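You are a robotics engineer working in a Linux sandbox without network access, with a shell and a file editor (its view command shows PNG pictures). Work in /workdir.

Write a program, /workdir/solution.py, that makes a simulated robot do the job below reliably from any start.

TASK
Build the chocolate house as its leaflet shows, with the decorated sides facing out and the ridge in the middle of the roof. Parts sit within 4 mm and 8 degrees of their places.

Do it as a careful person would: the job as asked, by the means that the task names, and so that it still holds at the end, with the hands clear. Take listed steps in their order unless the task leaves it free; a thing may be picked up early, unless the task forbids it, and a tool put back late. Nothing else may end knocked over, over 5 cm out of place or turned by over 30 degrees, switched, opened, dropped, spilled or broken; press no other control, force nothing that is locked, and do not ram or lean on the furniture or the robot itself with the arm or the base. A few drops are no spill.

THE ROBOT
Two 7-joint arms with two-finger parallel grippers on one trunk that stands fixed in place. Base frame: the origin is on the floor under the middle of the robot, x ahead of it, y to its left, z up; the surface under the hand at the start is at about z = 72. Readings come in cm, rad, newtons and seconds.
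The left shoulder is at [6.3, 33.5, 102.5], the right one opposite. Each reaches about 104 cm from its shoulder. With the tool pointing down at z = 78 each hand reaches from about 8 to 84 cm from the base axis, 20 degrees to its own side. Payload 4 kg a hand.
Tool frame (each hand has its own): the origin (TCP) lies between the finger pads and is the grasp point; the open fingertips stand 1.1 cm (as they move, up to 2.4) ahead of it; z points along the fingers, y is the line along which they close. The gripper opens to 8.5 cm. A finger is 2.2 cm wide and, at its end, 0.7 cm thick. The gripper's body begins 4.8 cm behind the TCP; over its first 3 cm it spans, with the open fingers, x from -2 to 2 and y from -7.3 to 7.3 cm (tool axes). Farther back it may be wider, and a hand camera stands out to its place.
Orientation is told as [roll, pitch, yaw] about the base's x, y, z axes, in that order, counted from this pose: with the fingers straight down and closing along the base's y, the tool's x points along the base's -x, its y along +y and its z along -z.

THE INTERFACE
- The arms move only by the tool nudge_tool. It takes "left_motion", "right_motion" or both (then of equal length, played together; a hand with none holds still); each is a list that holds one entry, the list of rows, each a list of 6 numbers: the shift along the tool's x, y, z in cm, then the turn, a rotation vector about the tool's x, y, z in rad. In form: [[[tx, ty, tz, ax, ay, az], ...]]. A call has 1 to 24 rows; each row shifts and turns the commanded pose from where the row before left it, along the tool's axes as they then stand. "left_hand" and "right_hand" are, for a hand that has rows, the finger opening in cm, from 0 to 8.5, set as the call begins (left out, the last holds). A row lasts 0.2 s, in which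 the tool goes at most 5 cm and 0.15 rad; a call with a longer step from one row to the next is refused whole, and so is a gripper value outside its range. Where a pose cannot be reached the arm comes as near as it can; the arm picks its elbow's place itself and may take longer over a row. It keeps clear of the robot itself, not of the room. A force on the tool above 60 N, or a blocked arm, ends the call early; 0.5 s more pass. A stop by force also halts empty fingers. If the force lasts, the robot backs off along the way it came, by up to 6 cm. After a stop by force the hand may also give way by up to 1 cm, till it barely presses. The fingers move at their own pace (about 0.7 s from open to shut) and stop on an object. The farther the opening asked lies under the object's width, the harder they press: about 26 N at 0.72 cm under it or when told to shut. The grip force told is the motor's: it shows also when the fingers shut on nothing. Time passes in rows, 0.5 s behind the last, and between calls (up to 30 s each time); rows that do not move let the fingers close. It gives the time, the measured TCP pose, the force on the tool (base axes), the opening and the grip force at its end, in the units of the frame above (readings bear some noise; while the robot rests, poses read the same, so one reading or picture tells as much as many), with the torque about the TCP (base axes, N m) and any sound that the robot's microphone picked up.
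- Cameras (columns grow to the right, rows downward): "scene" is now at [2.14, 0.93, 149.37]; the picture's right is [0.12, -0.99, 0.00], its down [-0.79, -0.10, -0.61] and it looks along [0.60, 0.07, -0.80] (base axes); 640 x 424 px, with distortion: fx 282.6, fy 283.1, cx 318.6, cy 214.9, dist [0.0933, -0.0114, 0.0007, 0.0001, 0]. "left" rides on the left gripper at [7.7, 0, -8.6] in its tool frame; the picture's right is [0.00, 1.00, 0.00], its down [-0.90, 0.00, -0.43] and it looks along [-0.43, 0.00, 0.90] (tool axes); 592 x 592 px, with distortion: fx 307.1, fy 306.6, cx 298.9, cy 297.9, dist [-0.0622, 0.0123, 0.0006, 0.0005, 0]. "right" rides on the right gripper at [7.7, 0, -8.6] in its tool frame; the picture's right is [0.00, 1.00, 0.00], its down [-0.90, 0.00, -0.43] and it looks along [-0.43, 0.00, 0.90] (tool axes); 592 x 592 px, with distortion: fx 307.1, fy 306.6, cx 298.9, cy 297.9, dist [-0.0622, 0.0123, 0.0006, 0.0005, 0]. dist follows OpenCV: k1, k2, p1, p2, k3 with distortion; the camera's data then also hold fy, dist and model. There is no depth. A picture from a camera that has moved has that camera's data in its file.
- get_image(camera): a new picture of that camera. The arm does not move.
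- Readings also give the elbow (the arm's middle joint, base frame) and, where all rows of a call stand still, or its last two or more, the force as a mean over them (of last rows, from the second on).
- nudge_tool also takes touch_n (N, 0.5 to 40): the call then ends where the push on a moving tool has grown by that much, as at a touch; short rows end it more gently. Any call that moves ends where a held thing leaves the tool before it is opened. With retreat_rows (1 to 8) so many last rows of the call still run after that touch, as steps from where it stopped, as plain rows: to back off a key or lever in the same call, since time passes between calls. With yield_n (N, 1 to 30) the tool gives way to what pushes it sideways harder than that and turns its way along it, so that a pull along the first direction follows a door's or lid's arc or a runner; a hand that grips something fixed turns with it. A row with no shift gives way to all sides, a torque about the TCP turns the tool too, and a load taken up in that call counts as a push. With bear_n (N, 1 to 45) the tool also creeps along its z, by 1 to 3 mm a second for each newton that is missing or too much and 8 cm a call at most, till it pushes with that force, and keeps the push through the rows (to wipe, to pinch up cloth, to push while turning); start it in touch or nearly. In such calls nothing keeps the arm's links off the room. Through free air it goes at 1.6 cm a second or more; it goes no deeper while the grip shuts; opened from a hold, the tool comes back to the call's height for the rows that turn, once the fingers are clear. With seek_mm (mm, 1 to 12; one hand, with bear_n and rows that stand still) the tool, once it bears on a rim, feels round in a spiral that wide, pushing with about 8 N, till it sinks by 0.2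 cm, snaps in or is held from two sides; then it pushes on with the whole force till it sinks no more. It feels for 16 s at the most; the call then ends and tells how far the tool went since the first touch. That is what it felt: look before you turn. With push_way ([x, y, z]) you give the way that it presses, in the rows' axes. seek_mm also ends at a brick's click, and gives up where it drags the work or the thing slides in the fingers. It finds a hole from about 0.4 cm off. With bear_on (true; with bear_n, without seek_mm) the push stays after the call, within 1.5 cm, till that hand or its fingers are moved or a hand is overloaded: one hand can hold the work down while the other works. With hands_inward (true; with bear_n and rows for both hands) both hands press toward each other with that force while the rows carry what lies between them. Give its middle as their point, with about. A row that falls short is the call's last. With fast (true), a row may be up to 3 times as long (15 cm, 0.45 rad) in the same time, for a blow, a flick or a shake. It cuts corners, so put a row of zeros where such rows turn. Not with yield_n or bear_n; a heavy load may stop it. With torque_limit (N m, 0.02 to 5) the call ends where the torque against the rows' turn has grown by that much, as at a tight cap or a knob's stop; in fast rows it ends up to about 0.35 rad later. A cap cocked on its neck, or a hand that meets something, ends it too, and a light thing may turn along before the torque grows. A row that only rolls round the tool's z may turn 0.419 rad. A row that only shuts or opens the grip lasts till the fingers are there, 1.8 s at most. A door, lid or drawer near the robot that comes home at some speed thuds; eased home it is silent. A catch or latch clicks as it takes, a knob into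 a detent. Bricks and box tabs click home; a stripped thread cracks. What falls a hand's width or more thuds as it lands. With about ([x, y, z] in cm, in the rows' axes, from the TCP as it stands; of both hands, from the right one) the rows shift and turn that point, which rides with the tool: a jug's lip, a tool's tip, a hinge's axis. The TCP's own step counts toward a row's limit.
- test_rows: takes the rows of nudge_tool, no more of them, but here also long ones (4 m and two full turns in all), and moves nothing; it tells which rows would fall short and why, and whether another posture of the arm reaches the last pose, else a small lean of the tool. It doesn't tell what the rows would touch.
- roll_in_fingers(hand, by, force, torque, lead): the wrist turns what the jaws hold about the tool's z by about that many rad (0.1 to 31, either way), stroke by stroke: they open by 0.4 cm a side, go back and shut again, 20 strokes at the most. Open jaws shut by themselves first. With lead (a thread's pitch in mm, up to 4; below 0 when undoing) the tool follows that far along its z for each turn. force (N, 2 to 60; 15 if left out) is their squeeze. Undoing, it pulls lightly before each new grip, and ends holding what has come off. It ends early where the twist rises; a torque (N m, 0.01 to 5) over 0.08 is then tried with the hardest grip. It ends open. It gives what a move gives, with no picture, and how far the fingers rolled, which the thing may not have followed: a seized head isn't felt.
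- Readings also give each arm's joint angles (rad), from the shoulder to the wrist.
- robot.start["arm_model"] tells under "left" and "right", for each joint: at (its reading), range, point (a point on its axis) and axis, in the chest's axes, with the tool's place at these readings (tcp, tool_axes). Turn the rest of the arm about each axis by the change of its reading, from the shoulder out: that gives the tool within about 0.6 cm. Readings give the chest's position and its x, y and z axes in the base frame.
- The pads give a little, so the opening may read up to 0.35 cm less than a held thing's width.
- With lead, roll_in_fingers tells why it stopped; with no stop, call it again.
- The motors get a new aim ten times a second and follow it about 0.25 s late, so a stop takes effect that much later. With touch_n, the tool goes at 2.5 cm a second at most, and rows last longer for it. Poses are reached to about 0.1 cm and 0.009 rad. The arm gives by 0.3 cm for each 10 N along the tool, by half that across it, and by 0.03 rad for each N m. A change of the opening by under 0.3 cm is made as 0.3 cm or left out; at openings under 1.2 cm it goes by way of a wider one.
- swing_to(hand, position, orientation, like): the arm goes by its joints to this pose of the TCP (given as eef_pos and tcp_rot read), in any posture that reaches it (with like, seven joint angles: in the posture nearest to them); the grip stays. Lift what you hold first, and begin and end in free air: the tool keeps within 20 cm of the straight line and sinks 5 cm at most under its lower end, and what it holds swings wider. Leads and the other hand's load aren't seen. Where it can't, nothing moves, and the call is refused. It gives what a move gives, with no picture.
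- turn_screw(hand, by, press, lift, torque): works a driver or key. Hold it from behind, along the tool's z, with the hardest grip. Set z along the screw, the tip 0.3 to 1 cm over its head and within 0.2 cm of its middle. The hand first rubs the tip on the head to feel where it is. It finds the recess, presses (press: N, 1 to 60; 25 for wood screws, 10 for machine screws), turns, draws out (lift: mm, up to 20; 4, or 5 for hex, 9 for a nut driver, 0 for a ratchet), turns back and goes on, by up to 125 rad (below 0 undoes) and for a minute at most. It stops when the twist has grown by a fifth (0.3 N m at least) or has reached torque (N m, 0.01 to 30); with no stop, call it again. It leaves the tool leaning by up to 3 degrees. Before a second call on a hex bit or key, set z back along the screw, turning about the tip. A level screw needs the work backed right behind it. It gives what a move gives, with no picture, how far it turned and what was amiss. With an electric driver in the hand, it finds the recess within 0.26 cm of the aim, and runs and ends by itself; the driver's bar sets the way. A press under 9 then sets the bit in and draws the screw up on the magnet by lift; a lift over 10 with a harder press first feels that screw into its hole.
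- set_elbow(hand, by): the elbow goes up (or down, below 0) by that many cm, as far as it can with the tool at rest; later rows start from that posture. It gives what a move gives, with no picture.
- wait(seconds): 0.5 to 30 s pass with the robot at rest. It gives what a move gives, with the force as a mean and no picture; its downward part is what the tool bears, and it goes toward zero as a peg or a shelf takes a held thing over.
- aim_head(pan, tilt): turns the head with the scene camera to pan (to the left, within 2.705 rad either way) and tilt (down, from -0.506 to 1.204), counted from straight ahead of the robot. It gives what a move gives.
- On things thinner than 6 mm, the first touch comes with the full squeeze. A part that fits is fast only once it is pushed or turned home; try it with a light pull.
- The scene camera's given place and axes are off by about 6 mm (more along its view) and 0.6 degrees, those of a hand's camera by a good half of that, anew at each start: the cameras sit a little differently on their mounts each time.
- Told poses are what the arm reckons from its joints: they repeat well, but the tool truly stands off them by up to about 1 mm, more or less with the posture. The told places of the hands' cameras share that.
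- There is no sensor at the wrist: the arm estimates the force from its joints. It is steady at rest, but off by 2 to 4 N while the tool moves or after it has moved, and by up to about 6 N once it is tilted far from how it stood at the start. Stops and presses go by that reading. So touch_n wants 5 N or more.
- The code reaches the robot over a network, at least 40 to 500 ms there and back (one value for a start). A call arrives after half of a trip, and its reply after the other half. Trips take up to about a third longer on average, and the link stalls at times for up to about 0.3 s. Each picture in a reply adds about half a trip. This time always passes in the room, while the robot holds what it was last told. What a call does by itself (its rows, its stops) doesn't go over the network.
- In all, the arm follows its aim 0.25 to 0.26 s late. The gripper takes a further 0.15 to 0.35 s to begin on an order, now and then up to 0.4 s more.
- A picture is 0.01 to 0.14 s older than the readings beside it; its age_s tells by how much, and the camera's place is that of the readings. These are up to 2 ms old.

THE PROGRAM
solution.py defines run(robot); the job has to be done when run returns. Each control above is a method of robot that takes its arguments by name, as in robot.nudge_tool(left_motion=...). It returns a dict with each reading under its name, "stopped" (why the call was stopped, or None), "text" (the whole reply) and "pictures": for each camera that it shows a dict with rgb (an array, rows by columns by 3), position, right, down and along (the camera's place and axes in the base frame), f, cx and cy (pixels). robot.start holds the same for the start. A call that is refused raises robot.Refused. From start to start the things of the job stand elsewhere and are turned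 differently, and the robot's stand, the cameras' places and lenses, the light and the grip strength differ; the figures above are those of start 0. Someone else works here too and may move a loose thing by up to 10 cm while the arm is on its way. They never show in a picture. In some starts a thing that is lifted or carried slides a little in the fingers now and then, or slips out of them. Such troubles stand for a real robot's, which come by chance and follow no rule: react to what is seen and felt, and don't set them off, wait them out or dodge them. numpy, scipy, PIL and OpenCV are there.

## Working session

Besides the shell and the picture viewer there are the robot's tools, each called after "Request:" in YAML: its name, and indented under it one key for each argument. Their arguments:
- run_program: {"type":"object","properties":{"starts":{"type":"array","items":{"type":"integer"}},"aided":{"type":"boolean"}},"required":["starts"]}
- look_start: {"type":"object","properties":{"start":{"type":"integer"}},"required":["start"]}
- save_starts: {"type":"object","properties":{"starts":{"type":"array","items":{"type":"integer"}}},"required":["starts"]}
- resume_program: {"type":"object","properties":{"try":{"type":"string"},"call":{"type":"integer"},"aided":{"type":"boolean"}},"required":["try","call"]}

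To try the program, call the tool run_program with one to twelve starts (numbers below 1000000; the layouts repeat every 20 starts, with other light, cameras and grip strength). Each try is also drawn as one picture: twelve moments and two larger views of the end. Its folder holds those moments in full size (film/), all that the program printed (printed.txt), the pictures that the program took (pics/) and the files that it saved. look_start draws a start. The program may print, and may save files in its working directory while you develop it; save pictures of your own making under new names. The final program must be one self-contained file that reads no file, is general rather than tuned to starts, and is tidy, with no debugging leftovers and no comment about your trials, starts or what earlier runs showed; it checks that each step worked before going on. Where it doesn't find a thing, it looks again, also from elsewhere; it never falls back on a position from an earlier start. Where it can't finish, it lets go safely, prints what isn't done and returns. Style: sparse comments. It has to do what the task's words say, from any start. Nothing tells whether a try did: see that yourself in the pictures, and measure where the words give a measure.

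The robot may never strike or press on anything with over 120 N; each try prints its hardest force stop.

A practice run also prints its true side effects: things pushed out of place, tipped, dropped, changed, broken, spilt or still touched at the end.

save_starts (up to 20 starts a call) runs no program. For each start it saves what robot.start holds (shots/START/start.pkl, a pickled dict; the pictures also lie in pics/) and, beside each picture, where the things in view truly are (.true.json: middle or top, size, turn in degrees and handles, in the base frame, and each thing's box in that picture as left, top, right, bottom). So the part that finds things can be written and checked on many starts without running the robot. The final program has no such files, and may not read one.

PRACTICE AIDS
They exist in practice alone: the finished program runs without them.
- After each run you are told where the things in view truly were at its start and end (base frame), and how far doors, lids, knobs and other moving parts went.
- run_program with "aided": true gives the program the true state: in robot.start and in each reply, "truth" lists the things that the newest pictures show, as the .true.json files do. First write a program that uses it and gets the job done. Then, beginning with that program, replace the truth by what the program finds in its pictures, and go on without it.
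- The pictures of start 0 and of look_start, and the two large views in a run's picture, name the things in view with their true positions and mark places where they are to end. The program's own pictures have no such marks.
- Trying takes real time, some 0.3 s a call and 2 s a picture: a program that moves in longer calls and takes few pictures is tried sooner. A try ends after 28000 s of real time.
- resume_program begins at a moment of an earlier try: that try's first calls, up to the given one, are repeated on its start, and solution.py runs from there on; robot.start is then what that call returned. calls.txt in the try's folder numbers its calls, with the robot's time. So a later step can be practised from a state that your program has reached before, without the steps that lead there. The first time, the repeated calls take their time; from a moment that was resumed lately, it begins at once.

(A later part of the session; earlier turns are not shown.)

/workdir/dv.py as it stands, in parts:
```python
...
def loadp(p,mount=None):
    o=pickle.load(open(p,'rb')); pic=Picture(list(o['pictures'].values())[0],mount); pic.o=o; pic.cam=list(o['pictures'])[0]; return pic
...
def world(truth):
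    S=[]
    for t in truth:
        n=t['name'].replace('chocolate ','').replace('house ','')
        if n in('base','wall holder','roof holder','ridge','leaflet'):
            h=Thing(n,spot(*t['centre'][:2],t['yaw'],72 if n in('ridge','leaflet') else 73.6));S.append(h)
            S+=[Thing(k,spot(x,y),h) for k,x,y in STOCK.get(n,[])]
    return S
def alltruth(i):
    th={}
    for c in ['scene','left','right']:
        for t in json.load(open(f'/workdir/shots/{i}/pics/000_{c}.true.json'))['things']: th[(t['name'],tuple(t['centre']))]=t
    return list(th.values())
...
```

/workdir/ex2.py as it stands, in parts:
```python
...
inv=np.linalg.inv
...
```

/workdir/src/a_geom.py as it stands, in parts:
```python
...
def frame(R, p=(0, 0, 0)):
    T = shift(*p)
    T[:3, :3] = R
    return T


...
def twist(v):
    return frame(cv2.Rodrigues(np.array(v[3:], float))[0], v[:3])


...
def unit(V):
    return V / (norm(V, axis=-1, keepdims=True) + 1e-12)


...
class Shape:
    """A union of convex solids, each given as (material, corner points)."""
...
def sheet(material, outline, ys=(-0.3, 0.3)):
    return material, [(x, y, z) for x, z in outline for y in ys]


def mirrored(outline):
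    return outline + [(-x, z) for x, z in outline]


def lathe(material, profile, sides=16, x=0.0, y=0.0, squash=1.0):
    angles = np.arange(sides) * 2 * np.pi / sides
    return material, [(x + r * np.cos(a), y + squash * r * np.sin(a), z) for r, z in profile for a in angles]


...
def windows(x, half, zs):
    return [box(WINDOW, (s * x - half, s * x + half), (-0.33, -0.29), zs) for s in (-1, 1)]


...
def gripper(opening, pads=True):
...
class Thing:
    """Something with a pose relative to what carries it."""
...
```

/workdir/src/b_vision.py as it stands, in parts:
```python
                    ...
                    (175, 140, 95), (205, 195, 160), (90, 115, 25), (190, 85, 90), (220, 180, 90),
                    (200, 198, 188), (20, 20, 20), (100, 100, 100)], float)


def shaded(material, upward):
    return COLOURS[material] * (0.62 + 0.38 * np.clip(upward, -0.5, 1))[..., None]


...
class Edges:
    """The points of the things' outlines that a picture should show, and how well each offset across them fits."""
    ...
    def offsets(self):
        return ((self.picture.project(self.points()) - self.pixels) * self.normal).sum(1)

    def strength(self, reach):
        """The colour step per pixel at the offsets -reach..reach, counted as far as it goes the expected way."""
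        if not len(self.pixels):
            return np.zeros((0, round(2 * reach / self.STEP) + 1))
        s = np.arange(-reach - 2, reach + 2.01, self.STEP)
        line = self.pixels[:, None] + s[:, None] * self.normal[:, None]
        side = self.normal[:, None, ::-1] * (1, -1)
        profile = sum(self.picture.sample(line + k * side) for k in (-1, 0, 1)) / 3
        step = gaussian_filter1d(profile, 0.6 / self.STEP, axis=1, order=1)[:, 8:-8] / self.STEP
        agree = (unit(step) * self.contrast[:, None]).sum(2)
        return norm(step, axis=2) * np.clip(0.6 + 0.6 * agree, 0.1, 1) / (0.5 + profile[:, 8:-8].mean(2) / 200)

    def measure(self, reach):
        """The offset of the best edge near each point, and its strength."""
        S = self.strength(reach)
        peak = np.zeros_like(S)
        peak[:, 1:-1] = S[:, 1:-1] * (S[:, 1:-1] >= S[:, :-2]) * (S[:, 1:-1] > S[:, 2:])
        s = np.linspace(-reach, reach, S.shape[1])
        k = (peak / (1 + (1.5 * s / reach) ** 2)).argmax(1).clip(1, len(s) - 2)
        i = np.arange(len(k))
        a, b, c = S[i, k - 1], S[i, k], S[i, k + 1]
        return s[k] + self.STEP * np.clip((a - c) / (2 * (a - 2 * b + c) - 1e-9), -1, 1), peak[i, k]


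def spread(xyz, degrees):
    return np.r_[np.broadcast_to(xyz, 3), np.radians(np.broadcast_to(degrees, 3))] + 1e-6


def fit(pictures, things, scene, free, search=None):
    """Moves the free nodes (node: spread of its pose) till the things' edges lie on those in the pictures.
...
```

View /workdir/v/a.png

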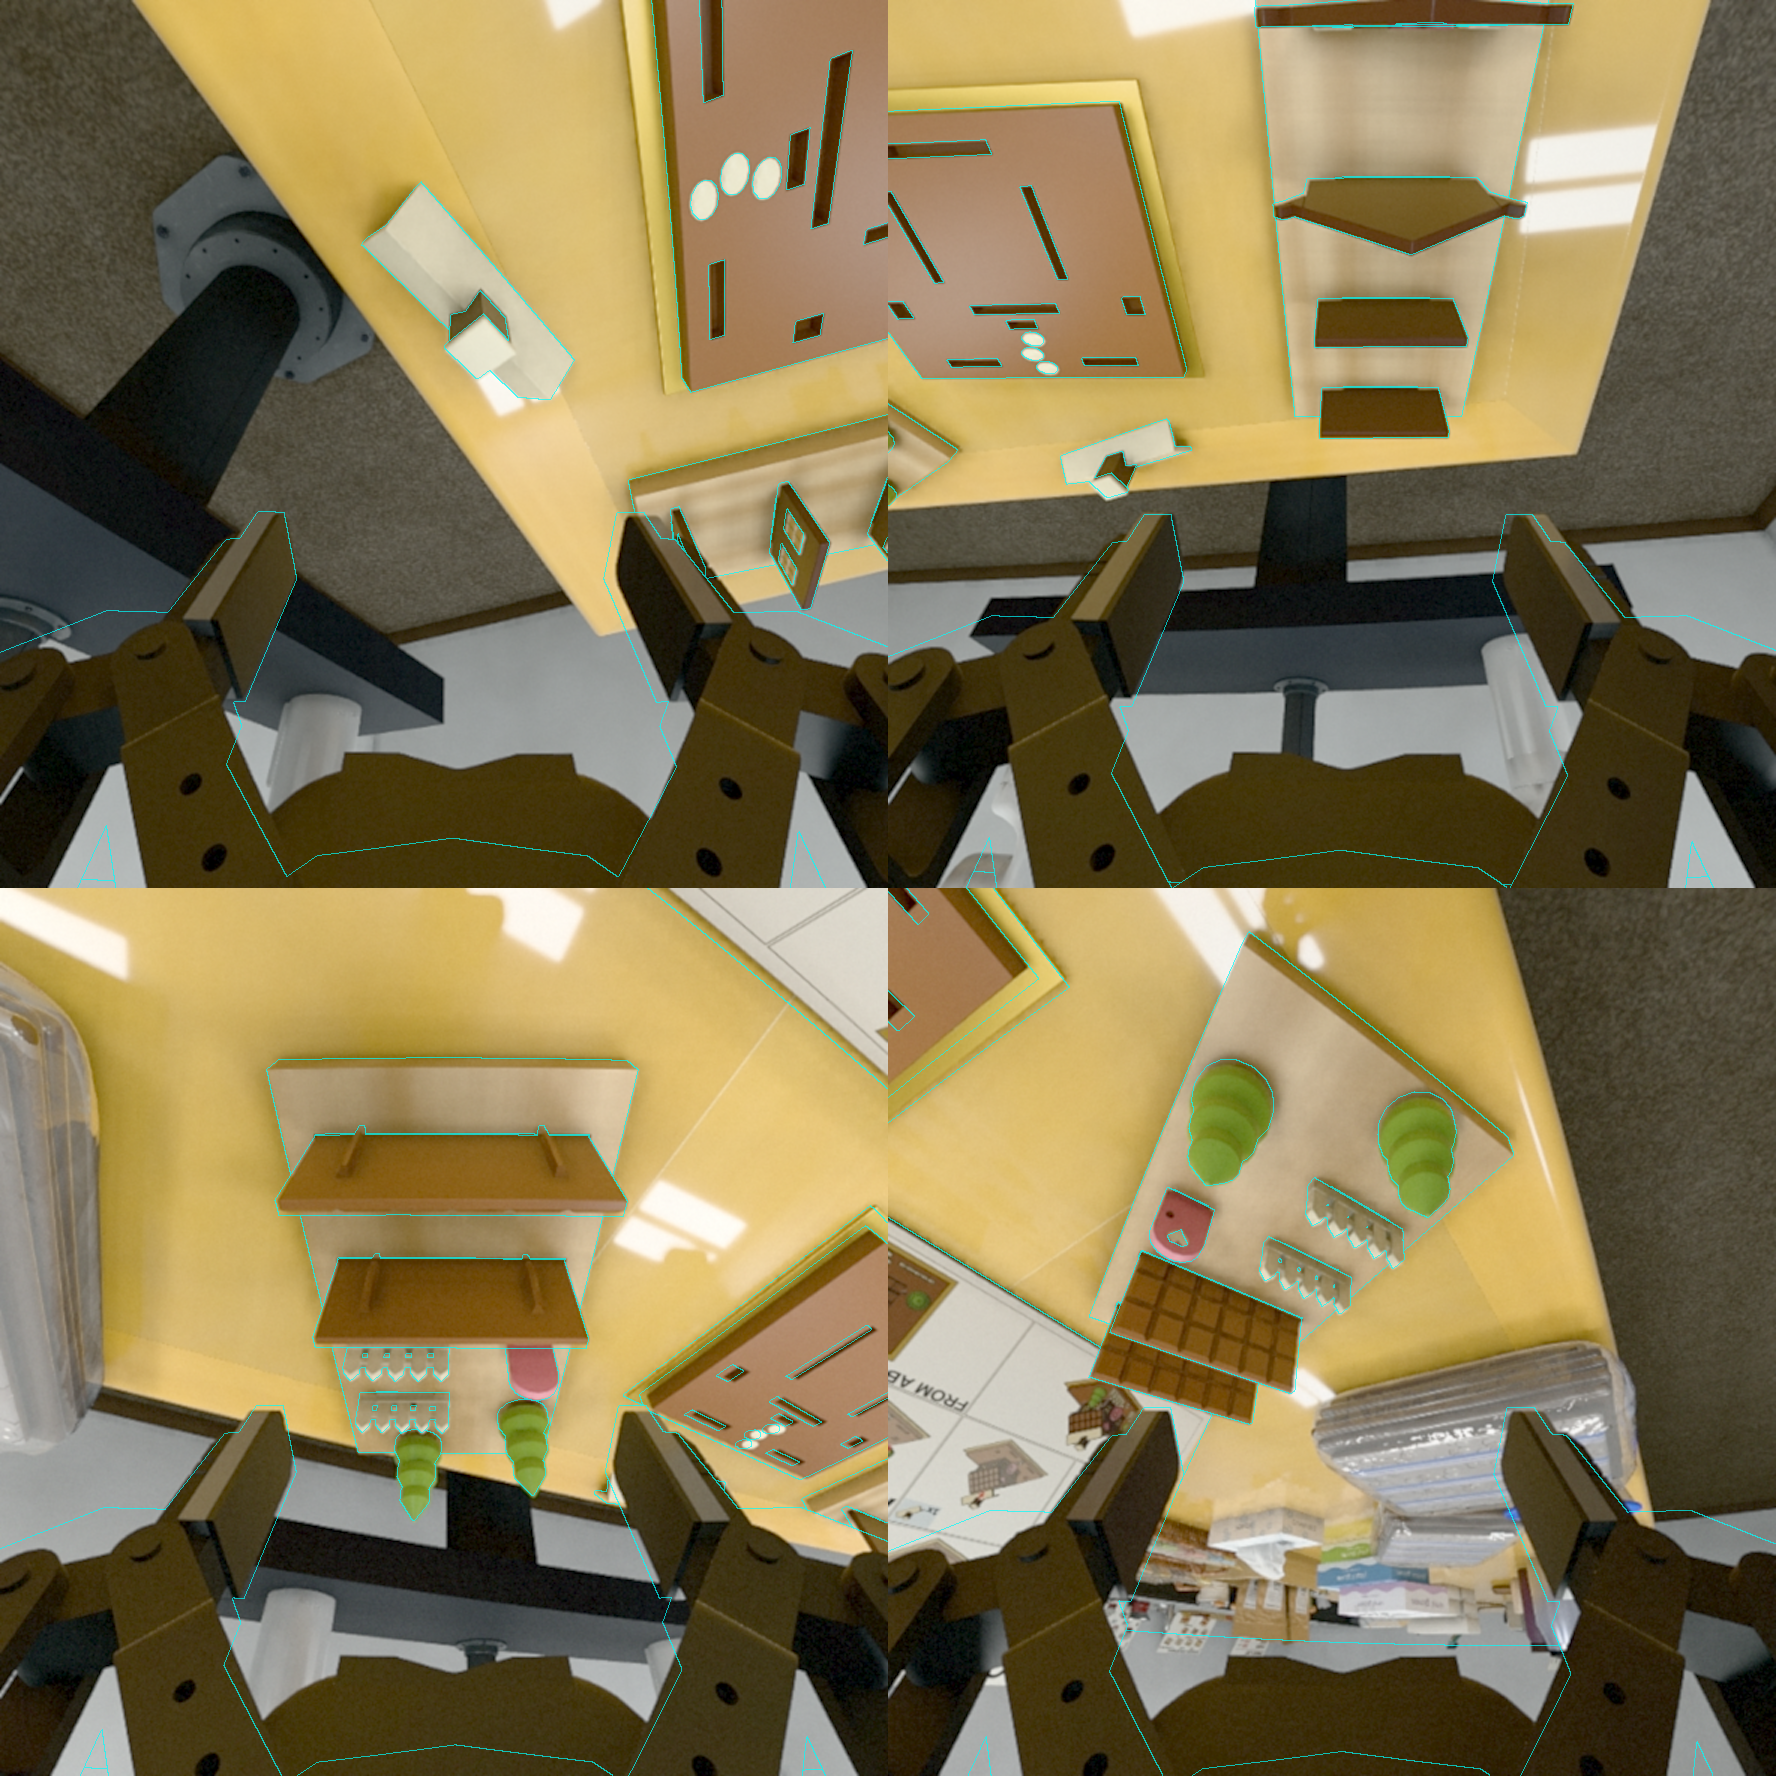

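```bash
cd /workdir; cat > geo.py <<'EOF'
from dv import *
import dv
G=dict(bx=10.5,by=8.5,bh=1.4,gy0=6.8,gy1=-2.8,gl=6.2,sw=.7,dy=-3.95,dl=2.1,wx=4.3,wy=2.0,wl=5.6,tx=8.4,ty=-2.7,ts=1.3,fx=5.3,fy=-7.1,fl=4.1,s0x=.3,s0y=-5.1,s1x=-.3,s1y=-6.35,s2y=-7.55,sr=.8,sq=.69,bz=0.,
 wh=4.9,ww=4.3,wwx=2.1,wwh=1.2,wz0=1.35,wz1=3.45,gw=4.6,ga=9.6,gs=5.0,gz=2.9,g1x=5.45,g1z=4.15,g2x=5.92,g2z=4.62,g3x=5.42,g3z=5.12,gwx=3.05,gwh=.82,gz0=1.65,gz1=3.7,
 r0=1.7,r1=2.2,r2x=1.95,r2z=.25,r3=1.7,cw=.95,cz=4.05,kw=1.1,t1=1.81,t1a=.2,t1b=.9,t1c=1.05,t2=1.42,t2a=2.3,t2b=3.1,t2c=.8,t3=1.05,t3a=4.3,t3b=5.0,fz=.7,pw=.45,pz=2.4,pt=.25,px=1.32,ra=1.5,rb=1.95,sl0=-.3,sl1=.3,sh=6.1,ri=3.7,ro=4.3,rt=3.95,rz0=.3,rz1=4.3,dz=2.9)
def build(g):
    g=type('g',(),g);sl=lambda x,y,l,w: box(SLOT,(x-l/2,x+l/2),(y-w/2,y+w/2),(g.bz-.01,g.bz+.003))
    return {
    "base":[box(BASE,(-g.bx,g.bx),(-g.by,g.by),(-g.bh,g.bz)),box(GOLD,(-11.3,11.3),(-9.3,9.3),(-BOARD,-g.bh)),sl(0,g.gy0,g.gl,g.sw),sl(0,g.gy1,g.gl,g.sw),sl(0,g.dy,g.dl,g.sw)]+[s for k in(-1,1) for s in(sl(k*g.wx,g.wy,g.sw,g.wl),sl(k*g.tx,g.ty,g.ts,g.ts),sl(k*g.fx,g.fy,g.fl,g.sw))]+[lathe(CREAM,[(g.sr,g.bz),(g.sr,g.bz+.06)],12,x,y,g.sq) for x,y in((g.s0x,g.s0y),(g.s1x,g.s1y),(g.s0x,g.s2y))],
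    "wall":[sheet(DARK,mirrored([(g.ww,0),(g.ww,g.wh)])),tab(DARK,5.5)]+windows(g.wwx,g.wwh,(g.wz0,g.wz1)),
    "gable":[sheet(DARK,mirrored([(g.gw,0),(g.gw,g.gs)])+[(0,g.ga)]),tab(DARK,6.1)]+[sheet(DARK,[(k*x,z) for x,z in o]) for k in(-1,1) for o in([(g.gw,g.gz),(g.g1x,g.g1z),(g.gw,g.gs)],[(g.g1x,g.g1z),(g.g2x,g.g2z),(g.g3x,g.g3z),(4.95,4.65)])]+windows(g.gwx,g.gwh,(g.gz0,g.gz1)),
    "door":[sheet(PINK,mirrored([(1.4,0)]+[(1.4*np.cos(a),g.dz+1.4*np.sin(a)) for a in np.radians([0,20,40,60,80])])),tab(PINK,2.0)],
    "roof slab":[box(MILK,(-6,6),(g.sl0,g.sl1),(-TAB,g.sh))]+[(MILK,[(k*x,y,z) for x,y in((g.ri,.3),(g.ro,.3),(g.rt,.8),(g.ri,.8)) for z in(g.rz0,g.rz1)]) for k in(-1,1)],
    "ridge":[sheet(CREAM,[(0,g.r0),(0,g.r1),(k*g.r2x,g.r2z),(k*g.r3,0)],(-6,6)) for k in(-1,1)]+[sheet(DARK,mirrored([(g.cw,1.3),(g.cw,g.cz)]),(-g.cw,g.cw)),box(CREAM,(-g.kw,g.kw),(-g.kw,g.kw),(g.cz,4.4))],
    "tree":[box(DARK,(-.6,.6),(-.6,.6),(-TAB,.3)),lathe(GREEN,[(g.t1,g.t1a),(g.t1,g.t1b),(g.t1c,g.t2a)]),lathe(GREEN,[(g.t2,g.t2a),(g.t2,g.t2b),(g.t2c,g.t3a)]),lathe(GREEN,[(g.t3,g.t3a),(g.t3,g.t3b),(.05,6.5)])],
    "fence":[sheet(CREAM,mirrored([(3.1,0),(3.1,g.fz)])),tab(CREAM,4.0),box(CREAM,(-2.6,2.6),(-.2,.2),(g.ra,g.rb))]+[sheet(CREAM,[(x*g.px+u,z) for u,z in mirrored([(g.pw,g.fz),(g.pw,g.pz)])+[(0,3.0)]],(-g.pt,g.pt)) for x in range(-2,3)]}
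S0=world(alltruth(0));S1=world(alltruth(1))
views=[(loadp(f'runs/003_start0/{n}.pkl'),S0) for n in 'b0 b1 b2 b3 b4 b5 r0 r1 w0 w1 w2 s0 s1 s2 s3 s4'.split()]+[(loadp(f'runs/002_start0/{n}.pkl'),S0) for n in 'rh0 rh1 base0 ridge0 wh0 wh1'.split()]
S0=[t for t in S0 if t.name!='leaflet'];views=[(p,S0) for p,_ in views]
from types import SimpleNamespace
def hand(p):
    g=Thing('h',p.told@inv(frame(np.array([[0,1,0],[-.903,0,-.429],[-.429,0,.903]]).T,(7.7,0,-8.6))));g.shape=gripper(8.5);return g
keys=list(G);g0=np.array([G[k] for k in keys]);g=g0.copy()
for p,S in views: fit([p],S,S+[hand(p)],{p.slack:spread(.3,.5)},[p.slack])
tops=[t for t in S0 if t.parent is None];kids=[t for t in S0 if t.parent]
for it in range(6):
    B=build(dict(zip(keys,g)));SH={n:Shape(s) for n,s in B.items()}
    for t in S0: t.shape=SH.get(t.name,t.shape)
    dP={}
    for k in range(len(g)):
        B2=build(dict(zip(keys,g+1e-3*np.eye(len(g))[k])))
        for n in B:
            if any(not np.array_equal(a[1],b[1]) for a,b in zip(B[n],B2[n])):
                P2=Shape(B2[n]).points;P1=SH[n].points
                from scipy.spatial import cKDTree
                d,i=cKDTree(P2).query(P1+0);dP[k,n]=np.where((d<4e-3)[:,None],P2[i]-P1,0)/1e-3
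    nodes=[(t,spread((1,1,0),(0,0,2))) for t in tops]+[(t,spread((.2,.2,0),(0,0,0))) for t in kids]+[(p.slack,spread(.3,.5)) for p,_ in views]
    n=len(g)+6*len(nodes);H=np.eye(n);b=np.zeros(n);H[:len(g),:len(g)]/=.15**2;b[:len(g)]=(g0-g)/.15**2;rr=[]
    for p,S in views:
        e=Edges(p,S,S+[hand(p)]);off,st=e.measure(3 if it<3 else 2);J=np.zeros((len(off),n));L0=e.local.copy()
        idx=np.zeros(len(L0),int)
        for w,t in enumerate(S):
            m=e.which==w
            if m.any(): idx[m]=cKDTree(t.shape.points).query(L0[m])[1]
        for (k,nm),d in dP.items():
            e.local=L0.copy()
            for w,t in enumerate(S):
                if t.name==nm: m=e.which==w;e.local[m]+=d[idx[m]]*1e-3
            J[:,k]+=e.offsets()/1e-3
        e.local=L0
        for j,(nd,sg) in enumerate(nodes):
            if nd.name=='slack' and nd is not p.slack: continue
            T=nd.local
            for a in np.nonzero(sg>2e-6)[0]:
                nd.local=T@twist(np.eye(6)[a]*sg*.01);J[:,len(g)+6*j+a]=e.offsets()/.01
            nd.local=T
        w=np.clip((st-2)/10,0,1)/.5**2/(1+(off/(1.5 if it<3 else .8))**2)**2;H+=(J.T*w)@J;b+=(J.T*w)@off;rr.append(off[st>5])
    x=np.linalg.solve(H,b);g+=x[:len(g)]
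    for j,(nd,sg) in enumerate(nodes): nd.local=nd.local@twist(x[len(g)+6*j:][:6]*sg)
    print(it,np.median(abs(np.concatenate(rr))))
sd=np.sqrt(np.diag(inv(H)))
print(' '.join('%s=%.2f%s'%(k,v,'?' if s>.03 else '') for k,v,s in zip(keys,g,sd)))
for t in kids: print(t.name,t.local[:2,3])
EOF
python3 geo.py
```

```text
0 0.5505676055982307
1 0.3381484210358421
2 0.2627900119349744
3 0.22692548422012337
4 0.21684980216232747
5 0.21129068471564327
bx=10.31 by=8.30 bh=1.33 gy0=6.71 gy1=-2.71 gl=6.05 sw=0.63 dy=-3.87 dl=2.04 wx=4.22 wy=2.01 wl=5.45 tx=8.23 ty=-2.61 ts=1.23 fx=5.22 fy=-6.92 fl=4.05 s0x=0.30 s0y=-5.01 s1x=-0.30 s1y=-6.22 s2y=-7.42 sr=0.83 sq=0.68 bz=0.08 wh=4.82 ww=4.26 wwx=2.11 wwh=1.23 wz0=1.40 wz1=3.59 gw=4.43 ga=9.56 gs=5.06 gz=3.02? g1x=5.27 g1z=4.23 g2x=5.83 g2z=4.71 g3x=5.64 g3z=4.90 gwx=3.02 gwh=0.83 gz0=1.66 gz1=3.92 r0=1.66? r1=2.04 r2x=1.95 r2z=0.02 r3=1.94 cw=0.99 cz=4.01 kw=1.13 t1=1.79 t1a=0.14 t1b=1.31 t1c=1.40 t2=1.44 t2a=2.58? t2b=3.33 t2c=0.83? t3=1.05 t3a=4.46? t3b=5.06 fz=0.78? pw=0.46 pz=2.48 pt=0.30 px=1.30 ra=1.58 rb=1.80 sl0=-0.14 sl1=0.29 sh=6.05 ri=3.86? ro=4.32? rt=4.01 rz0=0.31? rz1=4.31? dz=2.89
roof slab [-0.01  4.49]
roof slab [-0.01 10.96]
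door [ 4.77 -1.42]
fence [-3.22 -1.41]
fence [-3.22 -6.6 ]
tree [ 5.19 -8.51]
tree [ -2.53 -12.2 ]
wall [  0.02 -10.52]
wall [ 0.01 -3.51]
gable [0.01 3.51]
gable [-0.01 10.52]
```

```bash
cd /workdir; python3 - <<'EOF'
s=open('src/b_vision.py').read()
old=s[s.index("        step = gaussian_filter1d(profile, 0.6"):s.index("    def measure(self")]
new='''        light = (np.maximum(profile, 0) / 255) ** GAMMA
        step = gaussian_filter1d(light, 0.6 / self.STEP, axis=1, order=1)[:, 8:-8] / self.STEP
        agree = (unit(np.gradient(profile, axis=1)[:, 8:-8]) * self.contrast[:, None]).sum(2)
        level = np.maximum(light.mean((1, 2)), 0.003) ** (1 / GAMMA)
        slope = 255 / GAMMA * level ** (1 - GAMMA) / (0.5 + 1.3 * level)
        return norm(step, axis=2) * np.clip(0.6 + 0.6 * agree, 0.1, 1) * slope[:, None]

'''
s=s.replace(old,new).replace("def shaded(","GAMMA = 2.0\n\n\ndef shaded(").replace("(100, 100, 100)], float)\n\n\nGAMMA","(100, 100, 100)], float)\nGAMMA")
open('src/b_vision.py','w').write(s)
s=open('geo.py').read()
s=s.replace("bx=10.5,by=8.5,bh=1.4,gy0=6.8,gy1=-2.8,gl=6.2,sw=.7,dy=-3.95,dl=2.1,wx=4.3,wy=2.0,wl=5.6,tx=8.4,ty=-2.7,ts=1.3,fx=5.3,fy=-7.1,fl=4.1,s0x=.3,s0y=-5.1,s1x=-.3,s1y=-6.35,s2y=-7.55","bx=10.3,by=8.3,bh=1.35,gy0=6.7,gy1=-2.7,gl=6.1,sw=.7,dy=-3.85,dl=2.1,wx=4.2,wy=2.0,wl=5.5,tx=8.2,ty=-2.6,ts=1.3,fx=5.2,fy=-6.9,fl=4.1,s0x=.3,s0y=-5.0,s1x=-.3,s1y=-6.2,s2y=-7.4").replace("r0=1.7,r1=2.2,r2x=1.95,r2z=.25,r3=1.7","r0=1.6,r1=2.1,r2x=1.95,r2z=.2,r3=1.7").replace("gw=4.6","gw=4.5").replace("gs=5.0","gs=5.1")
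s=s.replace("for p,S in views: fit(","for t in S0: t.shape=Shape(build(G)[t.name]) if t.name in build(G) else t.shape\nfor p,S in views: fit(").replace("import dv\n","import dv,sys\ndv.GAMMA=float(sys.argv[1])\n")
open('geo.py','w').write(s)
EOF
python3 geo.py 1.0 | sed -n 6,7p & python3 geo.py 2.0 | sed -n 6,7p | sed 's/^/G2 /'; wait
```

```text
G2 5 0.16505687747641054
G2 bx=10.34 by=8.33 bh=1.30 gy0=6.71 gy1=-2.71 gl=6.14 sw=0.72 dy=-3.87 dl=2.12 wx=4.23 wy=2.01 wl=5.54 tx=8.23 ty=-2.61 ts=1.32 fx=5.22 fy=-6.92 fl=4.13 s0x=0.30 s0y=-5.02 s1x=-0.30 s1y=-6.22 s2y=-7.43 sr=0.78 sq=0.66 bz=0.13 wh=4.97 ww=4.33 wwx=2.11 wwh=1.18 wz0=1.53 wz1=3.59 gw=4.50 ga=9.70 gs=5.18 gz=3.03? g1x=5.41 g1z=4.31 g2x=5.90 g2z=4.77 g3x=5.57 g3z=5.11 gwx=3.02 gwh=0.77 gz0=1.81 gz1=3.92 r0=2.00 r1=2.01 r2x=1.93 r2z=0.06 r3=1.91 cw=1.02 cz=4.32 kw=1.13 t1=1.83 t1a=0.10 t1b=1.31 t1c=1.42 t2=1.47 t2a=2.60? t2b=3.39 t2c=0.87? t3=1.07 t3a=4.49? t3b=5.11 fz=0.86? pw=0.44 pz=2.54 pt=0.28 px=1.30 ra=1.61 rb=1.84 sl0=-0.19 sl1=0.26 sh=6.13 ri=3.86 ro=4.34? rt=3.96 rz0=0.39? rz1=4.46? dz=2.91
5 0.17986954596599264
bx=10.32 by=8.32 bh=1.32 gy0=6.71 gy1=-2.71 gl=6.09 sw=0.67 dy=-3.87 dl=2.08 wx=4.22 wy=2.01 wl=5.50 tx=8.23 ty=-2.61 ts=1.27 fx=5.22 fy=-6.92 fl=4.09 s0x=0.30 s0y=-5.02 s1x=-0.30 s1y=-6.22 s2y=-7.43 sr=0.80 sq=0.67 bz=0.10 wh=4.89 ww=4.29 wwx=2.11 wwh=1.21 wz0=1.46 wz1=3.58 gw=4.47 ga=9.63 gs=5.12 gz=3.01? g1x=5.34 g1z=4.26 g2x=5.86 g2z=4.74 g3x=5.60 g3z=5.00 gwx=3.01 gwh=0.81 gz0=1.73 gz1=3.91 r0=1.54 r1=2.02 r2x=1.94 r2z=0.03 r3=1.93 cw=1.00 cz=4.06 kw=1.12 t1=1.81 t1a=0.13 t1b=1.33 t1c=1.41 t2=1.45 t2a=2.57? t2b=3.35 t2c=0.84? t3=1.05 t3a=4.49? t3b=5.06 fz=0.87? pw=0.45 pz=2.51 pt=0.29 px=1.30 ra=1.59 rb=1.83 sl0=-0.16 sl1=0.27 sh=6.09 ri=3.87? ro=4.37? rt=3.99 rz0=0.31? rz1=4.39? dz=2.90
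```

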